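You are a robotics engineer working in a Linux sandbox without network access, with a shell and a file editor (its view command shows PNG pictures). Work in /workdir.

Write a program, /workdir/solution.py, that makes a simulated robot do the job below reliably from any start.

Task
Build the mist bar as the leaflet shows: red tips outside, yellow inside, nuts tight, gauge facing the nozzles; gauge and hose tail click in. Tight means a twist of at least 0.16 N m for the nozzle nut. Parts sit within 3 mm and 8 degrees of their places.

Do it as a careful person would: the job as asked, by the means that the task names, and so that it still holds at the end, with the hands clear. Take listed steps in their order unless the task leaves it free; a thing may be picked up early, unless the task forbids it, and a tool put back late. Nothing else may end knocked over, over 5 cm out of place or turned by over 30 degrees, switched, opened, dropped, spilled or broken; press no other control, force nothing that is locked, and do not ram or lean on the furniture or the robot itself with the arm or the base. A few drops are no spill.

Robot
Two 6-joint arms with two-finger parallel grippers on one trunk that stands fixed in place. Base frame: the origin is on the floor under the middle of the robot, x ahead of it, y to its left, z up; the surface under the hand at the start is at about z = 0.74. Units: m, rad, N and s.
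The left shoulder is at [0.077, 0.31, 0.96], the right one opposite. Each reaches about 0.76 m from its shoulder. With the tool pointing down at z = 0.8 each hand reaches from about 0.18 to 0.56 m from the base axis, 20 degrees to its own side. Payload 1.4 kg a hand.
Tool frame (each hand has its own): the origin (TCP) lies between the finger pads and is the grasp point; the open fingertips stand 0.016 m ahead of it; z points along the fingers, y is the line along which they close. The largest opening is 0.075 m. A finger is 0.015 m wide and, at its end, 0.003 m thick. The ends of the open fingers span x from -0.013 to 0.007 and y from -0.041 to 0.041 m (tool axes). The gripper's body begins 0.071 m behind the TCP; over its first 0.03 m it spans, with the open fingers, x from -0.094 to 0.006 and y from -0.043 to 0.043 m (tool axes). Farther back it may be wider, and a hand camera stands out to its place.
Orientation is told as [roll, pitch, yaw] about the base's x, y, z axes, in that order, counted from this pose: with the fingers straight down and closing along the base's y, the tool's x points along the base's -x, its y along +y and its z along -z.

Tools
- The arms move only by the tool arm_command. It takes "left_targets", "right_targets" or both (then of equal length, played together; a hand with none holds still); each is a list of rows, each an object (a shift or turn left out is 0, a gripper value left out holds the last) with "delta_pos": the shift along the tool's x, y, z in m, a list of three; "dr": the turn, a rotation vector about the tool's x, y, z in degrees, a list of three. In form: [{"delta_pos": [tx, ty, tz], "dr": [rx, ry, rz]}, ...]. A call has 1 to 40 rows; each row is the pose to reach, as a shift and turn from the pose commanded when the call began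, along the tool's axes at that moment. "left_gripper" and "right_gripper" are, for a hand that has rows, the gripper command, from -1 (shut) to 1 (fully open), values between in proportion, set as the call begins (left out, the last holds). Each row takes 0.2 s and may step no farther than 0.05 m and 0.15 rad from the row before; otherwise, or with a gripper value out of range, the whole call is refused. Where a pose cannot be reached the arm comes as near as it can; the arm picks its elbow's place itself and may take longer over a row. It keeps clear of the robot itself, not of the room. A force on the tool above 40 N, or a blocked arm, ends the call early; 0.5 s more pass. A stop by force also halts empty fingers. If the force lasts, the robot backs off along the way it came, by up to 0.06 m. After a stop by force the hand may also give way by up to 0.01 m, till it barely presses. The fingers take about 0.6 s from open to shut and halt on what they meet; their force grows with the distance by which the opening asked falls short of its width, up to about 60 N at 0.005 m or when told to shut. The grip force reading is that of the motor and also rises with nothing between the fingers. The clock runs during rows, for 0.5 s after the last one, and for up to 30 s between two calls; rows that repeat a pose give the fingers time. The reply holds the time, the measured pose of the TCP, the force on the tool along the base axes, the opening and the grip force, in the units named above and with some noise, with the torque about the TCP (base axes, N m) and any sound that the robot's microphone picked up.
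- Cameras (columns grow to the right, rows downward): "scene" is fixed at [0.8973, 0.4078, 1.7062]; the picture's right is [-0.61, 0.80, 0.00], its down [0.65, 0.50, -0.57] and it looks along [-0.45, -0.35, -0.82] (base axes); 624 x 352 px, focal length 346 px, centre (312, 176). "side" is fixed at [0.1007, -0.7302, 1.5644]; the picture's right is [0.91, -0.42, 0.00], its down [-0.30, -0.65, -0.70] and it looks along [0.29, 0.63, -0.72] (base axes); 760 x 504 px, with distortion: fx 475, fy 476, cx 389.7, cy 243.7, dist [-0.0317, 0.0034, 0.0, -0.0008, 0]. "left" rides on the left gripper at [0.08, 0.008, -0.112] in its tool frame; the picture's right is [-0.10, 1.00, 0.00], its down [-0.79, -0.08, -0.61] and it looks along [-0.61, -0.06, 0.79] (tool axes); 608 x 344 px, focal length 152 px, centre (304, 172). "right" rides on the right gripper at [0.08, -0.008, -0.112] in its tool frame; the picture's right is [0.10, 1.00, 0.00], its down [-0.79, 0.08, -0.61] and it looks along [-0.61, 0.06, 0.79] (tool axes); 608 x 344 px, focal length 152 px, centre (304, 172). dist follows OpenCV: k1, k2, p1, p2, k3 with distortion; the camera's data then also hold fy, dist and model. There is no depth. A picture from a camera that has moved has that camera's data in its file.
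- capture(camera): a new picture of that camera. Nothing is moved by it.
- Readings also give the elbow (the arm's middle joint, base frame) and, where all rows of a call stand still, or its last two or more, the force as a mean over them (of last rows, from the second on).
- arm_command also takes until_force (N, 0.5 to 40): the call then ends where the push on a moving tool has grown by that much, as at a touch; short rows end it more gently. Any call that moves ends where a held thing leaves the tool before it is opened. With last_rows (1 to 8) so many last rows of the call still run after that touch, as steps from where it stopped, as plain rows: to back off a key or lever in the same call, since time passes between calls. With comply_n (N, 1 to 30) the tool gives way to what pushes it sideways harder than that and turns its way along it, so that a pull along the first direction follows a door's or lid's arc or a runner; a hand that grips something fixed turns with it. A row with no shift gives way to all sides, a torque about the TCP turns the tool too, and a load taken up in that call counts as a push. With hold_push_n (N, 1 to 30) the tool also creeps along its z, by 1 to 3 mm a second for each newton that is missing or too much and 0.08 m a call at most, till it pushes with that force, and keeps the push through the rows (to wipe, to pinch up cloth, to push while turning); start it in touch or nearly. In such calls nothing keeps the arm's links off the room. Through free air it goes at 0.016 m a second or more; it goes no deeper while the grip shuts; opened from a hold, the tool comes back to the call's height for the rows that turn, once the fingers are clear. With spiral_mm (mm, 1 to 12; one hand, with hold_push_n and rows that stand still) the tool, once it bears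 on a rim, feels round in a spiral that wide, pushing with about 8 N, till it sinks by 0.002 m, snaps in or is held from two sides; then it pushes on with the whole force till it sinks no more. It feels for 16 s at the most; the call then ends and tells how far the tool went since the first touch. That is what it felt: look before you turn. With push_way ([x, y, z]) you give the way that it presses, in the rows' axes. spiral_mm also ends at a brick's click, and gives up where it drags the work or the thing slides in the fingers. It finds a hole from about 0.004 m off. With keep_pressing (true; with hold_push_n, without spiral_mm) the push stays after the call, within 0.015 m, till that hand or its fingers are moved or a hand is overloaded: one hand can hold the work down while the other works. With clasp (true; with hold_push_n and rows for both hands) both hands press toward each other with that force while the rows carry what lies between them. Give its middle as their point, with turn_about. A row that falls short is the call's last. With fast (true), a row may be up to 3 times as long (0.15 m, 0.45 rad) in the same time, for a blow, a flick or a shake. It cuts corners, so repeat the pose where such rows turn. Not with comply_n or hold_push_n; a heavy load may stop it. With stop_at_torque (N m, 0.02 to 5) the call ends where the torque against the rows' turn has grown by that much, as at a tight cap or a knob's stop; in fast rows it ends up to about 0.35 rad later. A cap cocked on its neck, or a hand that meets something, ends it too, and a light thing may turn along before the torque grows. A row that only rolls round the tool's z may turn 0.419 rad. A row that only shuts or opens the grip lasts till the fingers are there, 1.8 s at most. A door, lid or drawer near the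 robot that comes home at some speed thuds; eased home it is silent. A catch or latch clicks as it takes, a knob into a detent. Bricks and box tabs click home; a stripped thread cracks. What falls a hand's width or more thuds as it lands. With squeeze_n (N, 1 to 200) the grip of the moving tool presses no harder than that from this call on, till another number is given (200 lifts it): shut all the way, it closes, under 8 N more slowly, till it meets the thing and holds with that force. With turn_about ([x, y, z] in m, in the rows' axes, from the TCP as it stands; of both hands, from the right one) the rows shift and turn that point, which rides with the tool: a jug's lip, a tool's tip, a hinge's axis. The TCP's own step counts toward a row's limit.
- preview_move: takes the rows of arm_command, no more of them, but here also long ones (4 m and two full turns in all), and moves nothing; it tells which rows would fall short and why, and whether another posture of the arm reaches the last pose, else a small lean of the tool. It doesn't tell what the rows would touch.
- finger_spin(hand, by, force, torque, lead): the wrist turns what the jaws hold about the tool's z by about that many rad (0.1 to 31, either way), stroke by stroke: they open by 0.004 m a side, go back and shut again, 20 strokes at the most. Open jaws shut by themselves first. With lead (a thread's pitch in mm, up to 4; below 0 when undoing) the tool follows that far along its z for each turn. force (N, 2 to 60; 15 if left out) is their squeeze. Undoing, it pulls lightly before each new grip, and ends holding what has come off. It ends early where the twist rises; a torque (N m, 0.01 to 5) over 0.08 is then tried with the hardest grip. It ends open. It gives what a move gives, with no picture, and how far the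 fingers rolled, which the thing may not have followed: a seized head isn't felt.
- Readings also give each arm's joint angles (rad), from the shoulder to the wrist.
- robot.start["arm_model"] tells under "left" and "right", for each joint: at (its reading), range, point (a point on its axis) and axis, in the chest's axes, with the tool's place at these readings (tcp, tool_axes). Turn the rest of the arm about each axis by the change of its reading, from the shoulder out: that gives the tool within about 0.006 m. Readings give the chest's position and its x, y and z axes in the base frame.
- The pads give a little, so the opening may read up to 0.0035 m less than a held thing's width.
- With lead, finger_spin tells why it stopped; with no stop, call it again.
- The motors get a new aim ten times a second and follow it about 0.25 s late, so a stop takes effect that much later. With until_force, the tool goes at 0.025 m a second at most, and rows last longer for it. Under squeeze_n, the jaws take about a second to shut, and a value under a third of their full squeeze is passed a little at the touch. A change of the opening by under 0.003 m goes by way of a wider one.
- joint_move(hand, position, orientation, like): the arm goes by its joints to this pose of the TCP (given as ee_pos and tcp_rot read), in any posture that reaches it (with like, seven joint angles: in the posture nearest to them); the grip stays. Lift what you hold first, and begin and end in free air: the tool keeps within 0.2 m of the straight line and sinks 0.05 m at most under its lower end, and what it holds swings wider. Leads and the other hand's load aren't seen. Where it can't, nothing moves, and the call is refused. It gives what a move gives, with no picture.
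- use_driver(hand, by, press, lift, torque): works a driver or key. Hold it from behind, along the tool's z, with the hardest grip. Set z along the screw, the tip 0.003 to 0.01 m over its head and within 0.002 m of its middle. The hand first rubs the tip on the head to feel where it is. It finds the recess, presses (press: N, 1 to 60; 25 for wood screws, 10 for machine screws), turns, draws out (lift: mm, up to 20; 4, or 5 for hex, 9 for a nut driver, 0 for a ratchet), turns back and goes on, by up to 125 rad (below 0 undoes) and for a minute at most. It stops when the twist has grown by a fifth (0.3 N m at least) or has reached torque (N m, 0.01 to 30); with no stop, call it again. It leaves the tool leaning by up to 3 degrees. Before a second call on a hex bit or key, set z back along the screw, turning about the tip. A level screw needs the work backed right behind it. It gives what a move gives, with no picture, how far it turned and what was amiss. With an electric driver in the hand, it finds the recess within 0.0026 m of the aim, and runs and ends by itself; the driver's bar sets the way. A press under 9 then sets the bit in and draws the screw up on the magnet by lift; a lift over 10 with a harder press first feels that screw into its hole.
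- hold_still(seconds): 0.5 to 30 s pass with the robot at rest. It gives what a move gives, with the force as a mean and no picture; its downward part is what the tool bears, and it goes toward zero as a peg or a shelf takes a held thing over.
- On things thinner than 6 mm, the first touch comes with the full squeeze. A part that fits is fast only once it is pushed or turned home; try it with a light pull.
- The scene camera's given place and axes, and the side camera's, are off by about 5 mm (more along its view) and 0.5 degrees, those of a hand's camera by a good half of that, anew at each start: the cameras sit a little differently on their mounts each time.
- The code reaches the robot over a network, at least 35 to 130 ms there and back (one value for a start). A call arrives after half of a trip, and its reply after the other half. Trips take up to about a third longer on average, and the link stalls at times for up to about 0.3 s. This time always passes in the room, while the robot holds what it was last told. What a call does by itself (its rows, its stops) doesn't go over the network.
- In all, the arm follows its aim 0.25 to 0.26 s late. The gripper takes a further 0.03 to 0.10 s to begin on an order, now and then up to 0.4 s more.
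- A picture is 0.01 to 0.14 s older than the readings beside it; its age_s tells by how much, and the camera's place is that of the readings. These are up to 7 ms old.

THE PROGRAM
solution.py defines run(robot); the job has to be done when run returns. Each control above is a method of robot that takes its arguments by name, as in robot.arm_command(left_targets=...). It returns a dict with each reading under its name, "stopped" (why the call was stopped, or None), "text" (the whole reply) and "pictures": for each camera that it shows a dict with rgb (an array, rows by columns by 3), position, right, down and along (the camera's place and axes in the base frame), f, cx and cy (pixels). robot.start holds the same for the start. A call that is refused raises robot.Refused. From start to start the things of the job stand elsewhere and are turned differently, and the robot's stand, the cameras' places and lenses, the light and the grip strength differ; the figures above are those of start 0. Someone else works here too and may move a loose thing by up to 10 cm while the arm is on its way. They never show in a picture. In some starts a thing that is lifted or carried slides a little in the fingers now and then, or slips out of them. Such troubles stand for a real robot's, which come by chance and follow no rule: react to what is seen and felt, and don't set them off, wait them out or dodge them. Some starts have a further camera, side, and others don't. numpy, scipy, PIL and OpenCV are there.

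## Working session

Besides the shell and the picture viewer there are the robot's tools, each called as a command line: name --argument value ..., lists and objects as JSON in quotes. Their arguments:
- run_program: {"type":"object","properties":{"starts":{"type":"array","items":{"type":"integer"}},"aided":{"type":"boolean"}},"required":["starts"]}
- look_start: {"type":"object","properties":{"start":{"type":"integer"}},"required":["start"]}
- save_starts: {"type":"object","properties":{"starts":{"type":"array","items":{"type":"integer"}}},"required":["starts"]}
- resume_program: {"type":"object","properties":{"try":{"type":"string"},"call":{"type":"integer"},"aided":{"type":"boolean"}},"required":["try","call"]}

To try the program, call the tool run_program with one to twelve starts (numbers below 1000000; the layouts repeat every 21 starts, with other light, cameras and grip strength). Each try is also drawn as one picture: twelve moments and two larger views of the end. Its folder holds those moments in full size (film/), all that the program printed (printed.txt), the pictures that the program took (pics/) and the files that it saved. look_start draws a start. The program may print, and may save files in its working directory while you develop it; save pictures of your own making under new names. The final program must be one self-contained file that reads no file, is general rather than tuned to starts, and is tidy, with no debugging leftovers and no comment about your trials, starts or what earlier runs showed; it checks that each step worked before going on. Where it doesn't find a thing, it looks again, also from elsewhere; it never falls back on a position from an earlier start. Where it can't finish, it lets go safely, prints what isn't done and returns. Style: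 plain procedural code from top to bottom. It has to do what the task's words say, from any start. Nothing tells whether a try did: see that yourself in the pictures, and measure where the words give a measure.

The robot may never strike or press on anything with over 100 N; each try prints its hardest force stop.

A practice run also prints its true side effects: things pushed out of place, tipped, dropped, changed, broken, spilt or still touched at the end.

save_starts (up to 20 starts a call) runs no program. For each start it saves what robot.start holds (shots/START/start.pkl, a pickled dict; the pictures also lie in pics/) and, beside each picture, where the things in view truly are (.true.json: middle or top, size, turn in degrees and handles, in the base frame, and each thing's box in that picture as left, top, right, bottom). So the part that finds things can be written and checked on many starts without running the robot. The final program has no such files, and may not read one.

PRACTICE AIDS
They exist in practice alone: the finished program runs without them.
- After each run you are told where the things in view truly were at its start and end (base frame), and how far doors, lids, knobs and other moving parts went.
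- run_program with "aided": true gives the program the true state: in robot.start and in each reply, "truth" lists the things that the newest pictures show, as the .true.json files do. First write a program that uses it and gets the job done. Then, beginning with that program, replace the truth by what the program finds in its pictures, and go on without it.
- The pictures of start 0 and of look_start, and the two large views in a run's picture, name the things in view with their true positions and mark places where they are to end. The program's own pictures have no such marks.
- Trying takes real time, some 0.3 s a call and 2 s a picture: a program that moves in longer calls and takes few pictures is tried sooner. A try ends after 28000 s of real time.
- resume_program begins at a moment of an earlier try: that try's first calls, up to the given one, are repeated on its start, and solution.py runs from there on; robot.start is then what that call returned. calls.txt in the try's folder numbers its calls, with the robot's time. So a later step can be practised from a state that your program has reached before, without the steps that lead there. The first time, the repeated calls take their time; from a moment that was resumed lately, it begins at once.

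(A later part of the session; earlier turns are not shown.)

View /workdir/v/a.png

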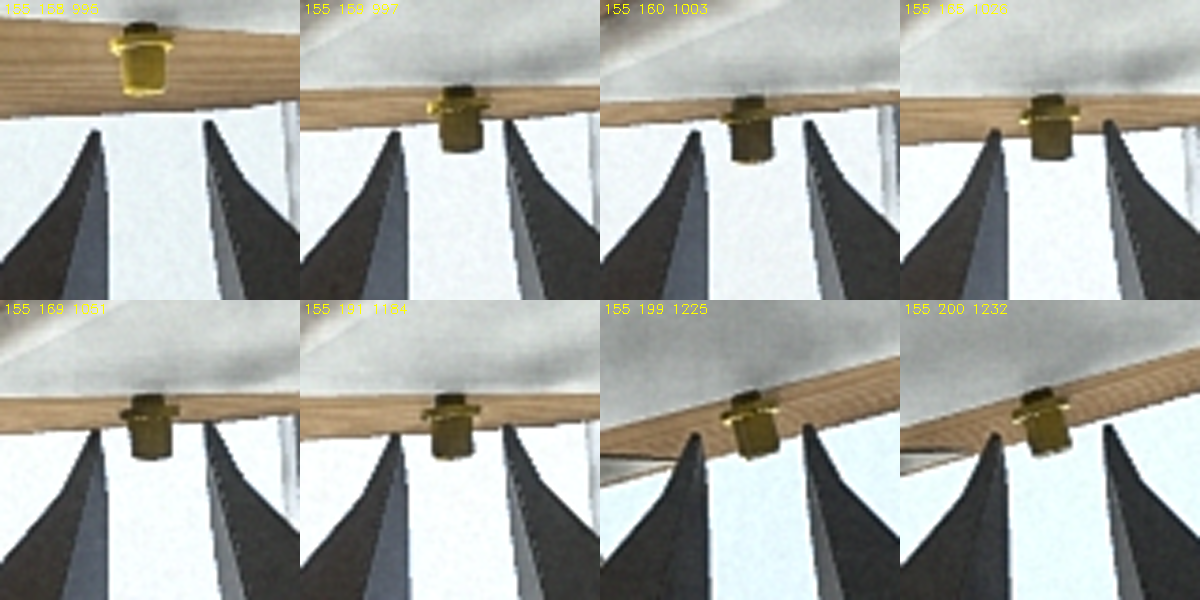

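```bash
cd /workdir; wc -l src/*; cat src/h_hand.py
```

```text
   154 src/a_base.py
   102 src/b_shapes.py
   179 src/c_see.py
   178 src/d_calib.py
   329 src/e_move.py
   225 src/f_survey.py
   339 src/g_plan.py
   391 src/h_hand.py
   204 src/y_run.py
    90 src/z_debug.py
  2191 total
# ---------------------------------------------------------------- handling parts

SQUEEZE = 50
FAR = .58                                           # m from a shoulder, where grasps grow scarce
DRAG = .04                                          # m, a stroke that slides a far part nearer
NOTCH = .061                                        # rad, a step of a stroke at a nut
FREE_TURN = 17                                      # rad that a nut runs freely at least
LEAD = .00024                                       # m that a nut sinks for each rad
NUT_OPENING = .044                                  # m, the opening for going back round a nut
IDLE_TWIST = .07                                    # N m that the joints' friction shows, about
FIRM_TWIST = .27                                    # N m, well beyond what counts as tight


def in_fingers(kind, grasp):
    """Where a part comes to sit when the fingers shut on it: centred, and square to them."""
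    askew, hold, turned = np.angle(complex(*grasp[1, :2]) ** 4) / 4, KINDS[kind].hold, np.eye(3)
    if kind != "gauge" or np.abs(grasp[1, :2]).max() > .95:
        grasp = grasp @ turn("z", askew * (kind == "gauge"))
        square = grasp[:3, :2] @ grasp[1, :2]
        turned = Rotation.align_vectors([[0, 1, 0]], [square / norm(square)])[0].as_matrix()
    return frame(apply(grasp, [0, 0, hold]) * [1, 0, 1], turned @ grasp[:3, :3]) @ up(-hold)


def holds(w, hand):
    arm = w.arm[hand]
    return arm.part is not None and arm.gap > .003


def let_go(w, hand, opening):
    """Eases the arm and the grip, so that nothing springs away; opens and draws the fingers up."""
    arm = w.arm[hand]
    command(w, hand, list(np.linspace(arm.aim, arm.q, 4)[1:]))
    for squeeze in (8, 2) if holds(w, hand) else ():
        ease(w, hand, squeeze_n=squeeze)
        log("     soft", squeeze, arm.gap, w.reply[hand + "_finger_force"])  #D
    ease(w, hand, opening, squeeze_n=10)
    arm.part = None
    rise(w, hand, .035, step=.006)


def close_on(w, hand, part, plan):
    """Shuts the fingers softly, and squeezes only if the part then sits well between them."""
    arm, width = w.arm[hand], plan.width
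    grip(w, hand, width + .004, 4, squeeze_n=6)
    for _ in range(4):
        before = arm.gap
        if not width + .001 < grip(w, hand, 0, 4) < before - .001:
            break
    log("   gap", arm.gap, round(width, 4), (apply(inv(part.T) @ tool(w, hand), [0, 0, PINCH]) * 1e3).round(1))  #D
    held, rough = inv(tool(w, hand)) @ part.T, plan.shaky and part.kind != "gauge"
    held = held if rough else in_fingers(part.kind, held)
    arm.part, part.grasp, part.taken = part, held, held
    if rough:
        return grip(w, hand, 0, 4, squeeze_n=10) > .006
    if abs(arm.gap - width) > .004:
        return False
    if width < .02 and len(troubles(w, part)) < 2:
        regard(w, hand)
        if norm(((part.grasp - held) @ up(KINDS[part.kind].hold))[:3, 3]) > .003:
            return False
    return abs(grip(w, hand, 0, 4, squeeze_n=SQUEEZE) - width) < .0025


def approach(w, hand, part, pose, opening=None):
    """Brings the tool down to a pose in a part's frame, by sight; False if it gets not there."""
    arm, gap, nudges = w.arm[hand], opening or w.arm[hand].gap, 0
    goal = off_surface(part.T @ pose, level_under(w, part.kind, part.T), gap)
    shape = hand_shape(w, hand, gap)
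    lowest = apply(goal, shape[shape[:, 2] > 0, :3])[:, 2].min()
    top = corners(placed(part.T, KINDS[part.kind].body))[:, 2].max()
    travel(w, hand, up(max(top + .008 - lowest, 0)) @ goal, opening)
    view = look(w, hand)
    there = refine(w, part, part.views + [view], .004, (3, 1.8, 1))
    for attempt in range(6):
        there = there and not arm.adrift and refine(w, part, [view], .001, (2.5, 1.5, .8))
        goal = off_surface(part.T @ pose, level_under(w, part.kind, part.T), gap)
        miss = ((goal - tool(w, hand)) @ up(PINCH))[:3, 3]
        log("   take", attempt, (miss * 1e3).round(1), versus(w, part))  #D
        if not there or norm(miss) < .001 * 1.7 ** nudges or attempt == 5:
            break
        if norm(miss) < .007:
            nudge(w, hand, [0, 0, PINCH], apply(goal, [0, 0, PINCH]))
            nudges += 1
        else:
            follow(w, hand, vertical(w, hand, goal, -miss[2], .001, .004), exact=True)
        view = look(w, hand)
    return there and norm(miss * [1, 1, .5]) < .004


def take(w, hand, part, plan):
    """Grips a part and lifts it; False if that fails."""
    part.opening = opening_for(part.kind, plan.width)
    if approach(w, hand, part, plan.grasp, part.opening) and close_on(w, hand, part, plan):
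        w.parts = [p for p in w.parts if p is not part]
    else:
        w.arm[hand].part = None
        grip(w, hand, part.opening)
    rise(w, hand, .025, step=.007)
    return holds(w, hand)


def regard(w, hand, search=False):
    """Takes a picture and measures in it how the held part sits in the fingers."""
    part, view = w.arm[hand].part, look(w, hand, search)
    views, T = [within(view, view.bare)], tool(w, hand)
    others = screens(w, views, apply(T, [0, 0, .03]))
    sight = inv(part.taken) @ up(PINCH) @ turn("y", -.58)
    firm, slid = (fit(views, KINDS[part.kind].body, T @ part.taken,
                      doubt_at(sight, move, .0005, move / 2, .01, swing, .01), widths, others)
                  for move, swing, widths in ((.0014, .012, (3, 1.8, 1, .7)),
                                              (.003, .15, (4, 3, 1.8, 1, .7))))
    log("   held %.2f %.2f %.2f" % (firm.score, slid.score, overlap(views, part.kind, firm.T, others)), *[(unshift(inv(T @ part.taken @ sight) @ f.T @ sight) * 1e3).round(1)[[0, 1, 2, 4]] for f in (firm, slid)], w.arm[hand].gap, "SLID" * int(slid.score > firm.score + .1), versus(w, part, firm.T))  #D
    part.grasp = inv(T) @ firm.T
    if slid.score > firm.score + .1:
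        part.grasp = part.taken = inv(T) @ slid.T
    return view


def bring(w, hand, places, height):
    """Carries the held part to a height over the handiest of the places; returns its index."""
    part = w.arm[hand].part
    poses = places @ inv(part.grasp)
    lifted = off_surface(poses, np.array([surface(w, p) for p in places[:, :3, 3]]), part.opening)
    cost = (effort(w, hand, lifted, part.opening, obstacles(w), True) + 20 * poses[:, 2, 1] ** 2
            + 2 * (1 - places[:, 2, 2]) + norm((poses - tool(w, hand))[:, :3, 3]))
    best = np.argmin(cost)
    log("   bring cost %.1f" % cost[best])  #D
    for _ in range(3 if np.isfinite(cost[best]) else 0):
        if holds(w, hand) and travel(w, hand, up(height) @ poses[best]) and holds(w, hand):
            return best
    return None


def spins(kind):
    """The turns about its own axis that make no difference to a part."""
    return turn("z", np.arange(1 if kind == "gauge" else 48) * np.pi / 24)


def set_down(w, hand, places):
    """Puts the held part down at one of the places; False if it cannot be brought there."""
    part = w.arm[hand].part
    if bring(w, hand, places, .02) is None:
        return False
    regard(w, hand)
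    best, height = bring(w, hand, places, .012), .012
    if best is None:
        return False
    part.T, part.upright = places[best], lean(places[best]) < .1
    goal = part.T @ inv(part.grasp)
    for aim in np.arange(-.003, -.014, -.002):
        moved = follow(w, hand, vertical(w, hand, goal, height, aim, .0025))
        height = (tool(w, hand) - goal)[2, 3]
        log("   lower", round(aim * 1e3, 1), round(height * 1e3, 1))  #D
        if not moved or height > aim + .003:
            break
    let_go(w, hand, part.opening)
    w.parts.append(part)
    log("   set down", versus(w, part))  #D
    return True


def put_aside(w, hand, shun=(9, 9, 9)):
    """Frees a hand: what it holds goes to an open place away from shun, standing if it can."""
    part, spots = w.arm[hand].part, free_spots(w, w.arm[hand].part)
    ways = list(itertools.product(np.arange(8) * np.pi / 4, (0, KINDS[part.kind].lying)))
    choices = [[resting(w, part.kind, spot, *way) @ spins(part.kind)[::3] for way in ways
                for spot in spots if norm(spot - shun) > apart] for apart in (.23, .1, 0)]
    anyhow = [pinch(spot, bearing(hand, spot), .3) @ part.grasp for spot in spots]
    choices.append([up([surface(w, T[:3, 3]) - underside(part.kind, T)]) @ T for T in anyhow])
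    for places in choices:
        if holds(w, hand) and places and set_down(w, hand, np.vstack(places)):
            return
    log("   LOST", part.kind, w.arm[hand].gap)  #D
    let_go(w, hand, part.opening)


def push(w, hand, force):
    """Bears straight down on the held part, so that it may slide; returns how far it sank."""
    arm, T = w.arm[hand], tool(w, hand)
    arm.load = arm.aim - arm.q
    follow(w, hand, vertical(w, hand, T, 0, -.001, .002), exact=True,
           load=pressing(hand, arm.q, arm.part.grasp[:3, 3], force))
    log("     push", force, ((tool(w, hand) - T)[:3, 3] * 1e3).round(1), w.heard)  #D
    return (T - tool(w, hand))[2, 3]


def foot_over(w, hand, seat):
    """Where the held part's foot is seen, from its seat; None if it is gone or has keeled over."""
    if w.arm[hand].gap < .89 * KINDS[w.arm[hand].part.kind].width:
        return None
    view = regard(w, hand, True)
    manifold = manifold_pose(w.x) if view.manifold is None else view.manifold
    return (tool(w, hand) @ w.arm[hand].part.grasp - manifold @ seat)[:3, 3]


def hover(w, hand, seat, aim):
    """Brings the held part's foot, upright, to a place just over its seat; False if it cannot."""
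    arm, part = w.arm[hand], w.arm[hand].part
    for _ in range(5):
        held, port = tool(w, hand) @ part.grasp, manifold_pose(w.x) @ seat
        if arm.adrift or lean(held) > .07 or norm((held - port)[:2, 3] - aim[:2]) > .009:
            if bring(w, hand, port @ spins(part.kind), aim[2] + KINDS[part.kind].berth) is None:
                return False
        foot = foot_over(w, hand, seat)
        if foot is None:
            return False
        log("   dip aim", (aim * 1e3).round(1), "foot", (foot * 1e3).round(1), seated(w, part.kind, seat))  #D
        held, miss = tool(w, hand) @ part.grasp, aim - foot
        if lean(held) < .07 and norm(miss[:2]) < .009:
            close = miss[2] > -.009
            nudge(w, hand, part.grasp[:3, 3], held[:3, 3] + miss * [1, 1, close])
            if close:
                return True
            rise(w, hand, miss[2] + .002, step=.003)
    return False


def outcomes(spec, feet, aimed):
    """For places where a dip may have ended, how well each fits entering and missing the port."""
    off, depth, to_go = norm(feet[:, :2]), min(spec.rims) - feet[:, 2], feet[:, 2] - spec.rest
    on_rim, at_rest = 1 / (1 + (np.array([depth, to_go]) / .0006) ** 4)
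    fits, sunk = 1 / (1 + (off / spec.play) ** 6), ramp(depth, .0025, .004) * (to_go > -.002)
    stopped = on_rim + .05 * (depth < 0) + .1 * (off > .008) + 1e-4
    return np.array([(fits + .2 * (off < .007)) * (at_rest + .3 * sunk),
                     (1 - .7 * np.maximum(fits, aimed)) * stopped])


def feel_in(w, hand, seat):
    """Dips the held part at its port till it enters; False if it does not.

    One camera leaves the part's place uncertain, most of all along the line of sight.  A
    cloud of possible errors is weighed by how deep each dip went, and tells where to dip next."""
    arm, part, random = w.arm[hand], w.arm[hand].part, np.random.default_rng(0)
    spec, top = KINDS[part.kind], max(KINDS[part.kind].rims) + .003
    regard(w, hand)
    if bring(w, hand, manifold_pose(w.x) @ seat @ spins(part.kind), top + spec.berth) is None:
        return False
    sight = tool(w, hand)[:3, :3] @ (part.grasp - arm.mount)[:3, 3]
    depth = np.hypot(.0011, 1.2 * norm((part.grasp - part.taken)[:3, 3]))
    errors = random.standard_t(4, (1000, 5)) @ np.vstack(
        [depth * sight / norm(sight), .0008 * sight / norm(sight) * [1, 1, 0], .0004 * np.eye(3)])
    close = np.exp(-(norm(errors[:, None, :2] - errors[:, :2]) / spec.play) ** 2)
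    weights = missed = np.ones(len(errors))
    for _ in range(12):
        likeliest = np.argmax(close @ missed)
        if not hover(w, hand, seat, np.r_[-errors[likeliest, :2], top]):
            break
        slope = tool(w, hand)[2, :3] @ jacobian(hand, arm.q)[:3, 1]
        inch(w, hand, -.006 / slope * np.eye(6)[1])
        if len(spec.rims) > 1:
            follow(w, hand, vertical(w, hand, tool(w, hand), 0, spec.rest - max(spec.rims), .002))
        for force in (2, 3.5):
            push(w, hand, force)
        foot = foot_over(w, hand, seat)
        if foot is None:
            break
        entered, missed = weights * outcomes(spec, foot + errors, close[likeliest])
        weights = entered + missed
        log("       foot", _, (foot * 1e3).round(1), "in %.2f" % (entered.sum() / weights.sum()), seated(w, part.kind, seat))  #D
        if entered.sum() > .85 * weights.sum():
            return True
        rise(w, hand, max(top + .001 - foot[2], .003), step=.003)
    rise(w, hand, .03)
    return False


def press_home(w, hand):
    """Pushes the held part down, harder and harder, until it clicks."""
    force = 3
    for _ in range(20):
        if "snap" in w.heard or force > 20 or w.arm[hand].adrift:
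            break
        if push(w, hand, force) < .001:
            force += 3
    return "snap" in w.heard


def seen_seated(w, hand, kind, seat):
    """Views from two sides or more that show a part at its seat; none if it is not there."""
    part, views = Record(kind=kind), [look(w, hand, True)]
    for _ in range(3):
        part.T = manifold_pose(w.x) @ seat
        look_at(w, hand, part, views)
        port = manifold_pose(w.x) @ seat
        for view in views:
            if view.manifold is not None:
                view.pose = manifold_pose(w.x) @ view.on_manifold
        others, doubt = screens(w, views, mark(part)), spread(.002, .002, .003, .08, .08, .1)
        found = fit(views, KINDS[kind].body, port, doubt, (3, 1.8, .8), others)
        off, share = unshift(inv(port) @ found.T), overlap(views, kind, found.T, others)
        log("   seated? %.2f %.2f" % (found.score, share), (off * 1e3).round(1), seated(w, kind, seat))  #D
        middle = apply(found.T, [0, 0, KINDS[kind].mark])
        sights = np.array([view.pose[:3, 3] for view in views]) - middle
        across = np.cross(middle - apply(port, [0, 0, KINDS[kind].mark]), sights)
        if (share + found.score > .75 and norm(off[3:]) < .07 * len(views)
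                and (norm(across) / norm(sights)).max() < .0014 + .0004 * len(views)):
            return views
    return []


def widest_stroke(w, seat):
    """The hand and the tool poses for a long clockwise stroke at a nut, with room to spare."""
    point, best = apply(manifold_pose(w.x) @ seat, [0, 0, .016]), (-np.inf, None, None)
    solids = [s for s in obstacles(w) if norm((s.T[:3, 3] - point)[:2]) > .002]
    for hand, tilt in itertools.product(HANDS, np.radians(np.arange(10, 71, 2.5))):
        poses = pinch(point, bearing(hand, point) - NOTCH * np.arange(-20, 21), tilt) @ up(.004)
        slack = leeway(w, hand, up([[0], [.035]]) @ poses).min(0)
        room = clearance(poses, hand_shape(w, hand, NUT_OPENING), solids)
        for least_room, least_slack, risk in ((.007, .1, 0), (.005, .08, 2),
                                              (.003, .06, 5), (0, .02, 14)):
            good = (room > least_room) & (slack > least_slack)
            for usable, group in itertools.groupby(range(len(poses)), good.__getitem__):
                arc = poses[list(group)]
                worth = (8 * np.log(len(arc)) - risk - 4 * abs(tilt - .35)
                         - norm(point - BASE[hand]) + .5 * (hand == w.busy))
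                if usable and len(arc) > 4 and worth > best[0]:
                    best = worth, hand, arc
                    DBG.risk = risk  #D
    if best[1]: log("   stroke", best[1], len(best[2]), round(180 - np.degrees(lean(best[2][0]))), "risk", DBG.risk)  #D
    return best[1:]


def stroke(w, hand, path, nut):
    """Grips a nut and turns it along a path, warily near its end; True once it is tight.

    The median of the nut's torque readings so far is the joints' own friction."""
    arm, strain, rest = w.arm[hand], np.zeros(1), path[1:]
    ease(w, hand, 0, squeeze_n=.8 * SQUEEZE)
    while rest and grips_nut(arm):
        count = 1 if strain[-1] > .1 or nut.firm else max(3, int((FREE_TURN - nut.turned) / NOTCH))
        before, rows, rest = tool(w, hand), rest[:count], rest[count:]
        follow(w, hand, rows[::-2][::-1])
        nut.turned -= unshift(tool(w, hand) @ inv(before))[5]
        nut.twists.append(w.reply[hand + "_torque"][2])
        strain = np.array(nut.twists[-6:]) - np.median(nut.twists)
        log("     twist", len(rest), nut.twists[-1], arm.gap, w.reply[hand + "_ft_force"], w.heard)  #D
        if (strain[-1] > FIRM_TWIST or (strain > .17).all()) and grips_nut(arm):
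            nut.twists += [IDLE_TWIST] * 6
            return True
    return False


def grips_nut(arm):
    return abs(arm.gap - KINDS["nut"].width) < .002 and not arm.adrift


def strokes(w, hand, arc, nut):
    """Comes down on a nut, makes some strokes along an arc and lets go; True if it got tight."""
    way_in = vertical(w, hand, arc[0], .035, .003, .006)
    for _ in range(max(4, 100 // len(arc))):
        path = within_limits(w, hand, up(.003 - min(nut.turned, 19) * LEAD) @ arc)
        follow(w, hand, way_in + path[:1], exact=True)
        tight = stroke(w, hand, path, nut)
        log("   turned", round(np.degrees(nut.turned)), tight)  #D
        if tight or not grips_nut(w.arm[hand]):
            break
        ease(w, hand, NUT_OPENING)
        way_in = path[:0:-2]
    let_go(w, hand, NUT_OPENING)
    return tight


def tighten(w, step):
    """Screws a nut down till it has taken a firm twist in two grips running and is seen home."""
    nut, seat, unsure, views = w.loose[step], STEPS[step][1], 0, []
    for _ in range(16):
        (hand, arc), planned, before = widest_stroke(w, seat), manifold_pose(w.x), nut.turned
        if hand is None or unsure == 4:
            break
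        arc = arc[len(arc) // 4:] if nut.firm else arc
        travel(w, hand, up(.035) @ arc[0], NUT_OPENING)
        seen = any(view.manifold is not None for view in views + [look(w, hand, True)])
        correction, views = manifold_pose(w.x) @ inv(planned), []
        if not seen or norm((correction @ arc[0] - arc[0])[:3, 3]) > .005:
            unsure += 1
            views = study_manifold(w, hand, unsure)
            continue
        firm = strokes(w, hand, correction @ arc, nut)
        if firm and nut.firm and nut.turned - before < 1 and seen_seated(w, hand, "nut", seat):
            w.fitted[step] = STEPS[step]
            del w.loose[step]
            return
        nut.firm, unsure = firm, 0
        if not firm and nut.turned - before < .1:
            break
    survey(w)
    heights = np.linspace(KINDS["nut"].rest, 0, 3)
    if not any(seen_seated(w, hand or "right", "nut", seat @ up(height)) for height in heights):
        del w.fitted[step], w.loose[step]
```

```bash
cd /workdir; cat src/y_run.py
```

```text
# ---------------------------------------------------------------- the job

def begin(robot):
    """The program's picture of the world, before it has looked round."""
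    w = Record(robot=robot, x=np.zeros(51), furniture=[], parts=[], troubles=[], fitted={},
               busy=None, heard="", loose={}, surveys=0, in_vain=0, calibrated=False,
               P=spread(ARM_DOUBT, ARM_DOUBT, CAMERA_DOUBT, CAMERA_DOUBT, PLACE_DOUBT),
               fixed=[c for c in ("scene", "side") if c in robot.start["pictures"]],
               arm={hand: Record(trail=np.array([-FRICTION, FRICTION + PLAY]), q=0, load=0,
                                 part=None, adrift=True) for hand in HANDS})
    w.x[SLOT["manifold"]] = -5                      # out of the way until it has been seen
    read(w, robot.start)
    for hand, arm in w.arm.items():
        arm.aim = arm.q
        arm.mount = inv(arm.told) @ develop(hand, robot.start["pictures"][hand]).told
    return w


def candidates(w, step):
    """The loose parts that may go to a step's seat; left parts are best for left seats."""
    kind = STEPS[step][0]
    seats = sorted((s for s in range(len(STEPS)) if STEPS[s][0] == kind and s not in w.fitted),
                   key=lambda s: (manifold_pose(w.x) @ STEPS[s][1])[1, 3])
    parts = sorted((p for p in w.parts if p.kind == kind), key=lambda p: mark(p)[1])
    port = (manifold_pose(w.x) @ STEPS[step][1])[:2, 3]
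    costs = [abs(i - seats.index(step)) + .6 * len(troubles(w, p))
             - 3.5 * (norm(mark(p)[:2] - port) < .03) for i, p in enumerate(parts)]
    return [parts[i] for i in np.argsort(costs)]


def stretch(hand, part):
    return norm((mark(part) - BASE[hand])[:2])


def nearer_hand(part):
    return min(HANDS, key=lambda hand: stretch(hand, part))


def pick_up(w, part, last=0):
    """Lifts a part and returns the hand; None if that fails or it had to go to a stopover."""
    seen_by, there = [], True
    while there:
        plan = route(w, part, last)
        hand = plan.hand if plan else nearer_hand(part)
        if seen_by[-1:] == [hand] or len(seen_by) > 2:
            break
        seen_by.append(hand)
        there = inspect(w, hand, part)
    if there and plan and take(w, hand, part, plan):
        if plan.shaky:
            put_aside(w, hand)
        elif plan.stop is None or not set_down(w, hand, plan.stop @ spins(part.kind)):
            return hand
        return None
    log("   NOT TAKEN" if there else "   GONE", part.kind, mark(part), plan is None)  #D
    note_trouble(w, hand, part, plan.grasp if there and plan else np.eye(4))
    if there and not plan and part.kind != "gauge" and stretch(hand, part) > FAR:
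        draw_near(w, hand, part)
    elif not there or len(troubles(w, part)) % 3 == 0:
        survey(w)
    return None


def best_drag(w, hand, part):
    """A tool pose that has the held gauge's foot behind a part, and the way to drag it."""
    arm, here, best = w.arm[hand], mark(part), (np.inf, None, None)
    heading, tilt, roll = (axis.ravel() for axis in np.meshgrid(
        np.arange(-.9, 1, .15), np.radians(np.arange(50, 84, 2)), np.arange(-.8, .9, .2)))
    poses = pinch([0, 0, 0], bearing(hand, here) + heading, tilt) @ turn("z", roll)
    held, body = poses @ arm.part.grasp, corners(placed(part.T, KINDS[part.kind].body))
    poses, axes = frame(-held[:, :3, 3]) @ poses, held[:, :3, 2]
    solids = [s for s in obstacles(w, part) if corners([s])[:, 2].max() > surface(w, here) + .002]
    for aside in (0, -.35, .35, -.7, .7):
        way = -turn("z", bearing(hand, here) + aside)[:3, 0]
        behind = way * ((body - here) @ way - .011).min()
        foot = np.r_[here[:2], level_under(w, part.kind, part.T)] + behind
        starts = frame(foot) @ up(.001 + .0045 * norm(axes[:, :2])) @ poses
        room = min(distance(s, here + np.outer([.015, .03], way)).min() for s in solids)
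        cost = (sum(effort(w, hand, frame(way * d) @ starts, arm.gap, obstacles(w, part))
                    for d in (0, DRAG)) + 4 * abs(aside) + 9 * (room < .012)
                + (axes @ way / .12) ** 2 + 3 * norm(axes[:, :2]) ** 2)
        if cost.min() < best[0]:
            best = cost.min(), starts[cost.argmin()], way
            log("   drag", aside, round(cost.min(), 1), np.array([heading, tilt, roll, axes @ way])[:, cost.argmin()].round(2))  #D
    return best[1:]


def draw_near(w, hand, part):
    """Slides a part that is beyond the fingers' reach nearer, with the foot of the gauge."""
    flat = np.full((2, 4, len(TILTS)), np.inf)
    flat[HANDS.index(hand)] = ((TILTS - 1.14) / .05) ** 2
    for _ in range(5):
        gauges = [p for p in w.parts if p.kind == "gauge"]
        if gauges and not holds(w, hand) and pick_up(w, gauges[0], flat) not in (None, hand):
            put_aside(w, w.busy)
    for _ in range(8):
        if not (holds(w, hand) and inspect(w, hand, part)
                and stretch(hand, part) > FAR and first_efforts(w, part)[0].min() > 4):
            break
        regard(w, hand)
        start, way = best_drag(w, hand, part)
        if start is None:
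            break
        if approach(w, hand, part, inv(part.T) @ start):
            steps = np.r_[np.linspace(0, DRAG, 21)[1:], DRAG - .003]
            follow(w, hand, within_limits(w, hand, frame(np.outer(steps, way)) @ tool(w, hand)))
            log("   dragged", look(w, hand).index, versus(w, part))  #D
            part.T = frame(way * DRAG * .9) @ part.T
        rise(w, hand, .035, step=.005)
    if w.arm[hand].part:
        put_aside(w, hand, mark(part))


def tip_is_missing(w, step, views):
    """Whether the views show no tip in a nut; if so, the tip's step is to be done again."""
    for earlier, (kind, seat) in list(w.fitted.items()):
        if "tip" in kind and seat[0, 3] == STEPS[step][1][0, 3]:
            top = placed(manifold_pose(w.x) @ seat, [rod(5, 13, 18, KINDS[kind].colour)])
            shown = np.concatenate([true_colours(view, top) for view in views])
            if len(shown) and shown.mean() < .15:
                log("   TIP MISSING", shown.mean())  #D
                del w.fitted[earlier]
                return True
    return False


def insert(w, step):
    """Makes one try at putting a step's part into its port, or brings it a leg nearer."""
    (kind, seat), parts = STEPS[step], candidates(w, step)
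    if not parts:
        survey(w)
        w.in_vain += not candidates(w, step)
        return False
    part, home = parts[0], seat @ up(KINDS[kind].rest)
    if (norm(mark(part) - apply(manifold_pose(w.x) @ home, [0, 0, KINDS[kind].mark])) < .012
            and kind != "nut" and seen_seated(w, nearer_hand(part), kind, home)):
        return True
    blocker = in_the_way(w, part, seat)
    if blocker:
        if hand := pick_up(w, blocker):
            put_aside(w, hand, mark(part))
        return False
    hand = pick_up(w, part, efforts(w, part, manifold_pose(w.x) @ seat) + AWKWARD)
    if hand is None:
        return False
    w.heard = ""
    entered = holds(w, hand) and feel_in(w, hand, seat)
    if holds(w, hand) and not entered:
        put_aside(w, hand)
        note_trouble(w, hand, part, inv(part.grasp))
        return False
    clicked = entered and kind in CLICK_IN and press_home(w, hand)
    let_go(w, hand, part.opening)
    views = seen_seated(w, hand, kind, home)
    if clicked or views and not (kind == "nut" and tip_is_missing(w, step, views)):
        return True
    log("   NOT SEATED")  #D
    part.T, part.upright = manifold_pose(w.x) @ seat @ up(min(KINDS[kind].rims)), False
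    if entered and inspect(w, hand, part):
        w.parts.append(part)
    else:
        survey(w)
    return False


def put_in(w, step):
    """Makes one try at a step of the leaflet, and notes its part as fitted once that is checked."""
    kind, seat = STEPS[step]
    if insert(w, step):
        w.fitted[step] = kind, seat @ up(KINDS[kind].rest)
        if kind == "nut":
            w.loose[step] = Record(turned=0, firm=False, twists=[IDLE_TWIST] * 8)


def to_do(w):
    """The jobs left, in order.  All nuts go on before any is turned, to shield the tips."""
    jobs = [(put_in, step) for step in range(len(STEPS)) if step not in w.fitted]
    early = sum(STEPS[step][0] not in CLICK_IN for _, step in jobs)
    return jobs[:early] + [(tighten, step) for step in w.loose] + jobs[early:]


def run(robot):
    robot = Spy(robot)  #D
    w, tried = begin(robot), []
    restore(w)  #D
    for hand in HANDS:
        park(w, hand)
    while (jobs := to_do(w)) and tried.count(jobs[0]) < 20 and w.in_vain < 3:
        tried.append(jobs[0])
        job, step = jobs[0]
        log("STEP", step, STEPS[step][0], job.__name__, "call", DBG.n); checkpoint(w)  #D
        try:
            job(w, step)
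        except (robot.Refused, np.linalg.LinAlgError, ValueError, cv2.error) as error:
            traceback.print_exc(file=sys.stdout)  #D
            print(f"A try at the {STEPS[step][0]} broke off: {error}")
            if w.busy and w.arm[w.busy].part:
                put_aside(w, w.busy)
            elif w.busy:
                let_go(w, w.busy, NUT_OPENING)
    for hand in HANDS:
        park(w, hand)
    for job, step in jobs:
        print("Not done:", job.__name__.replace("_", " "), STEPS[step][0])
```

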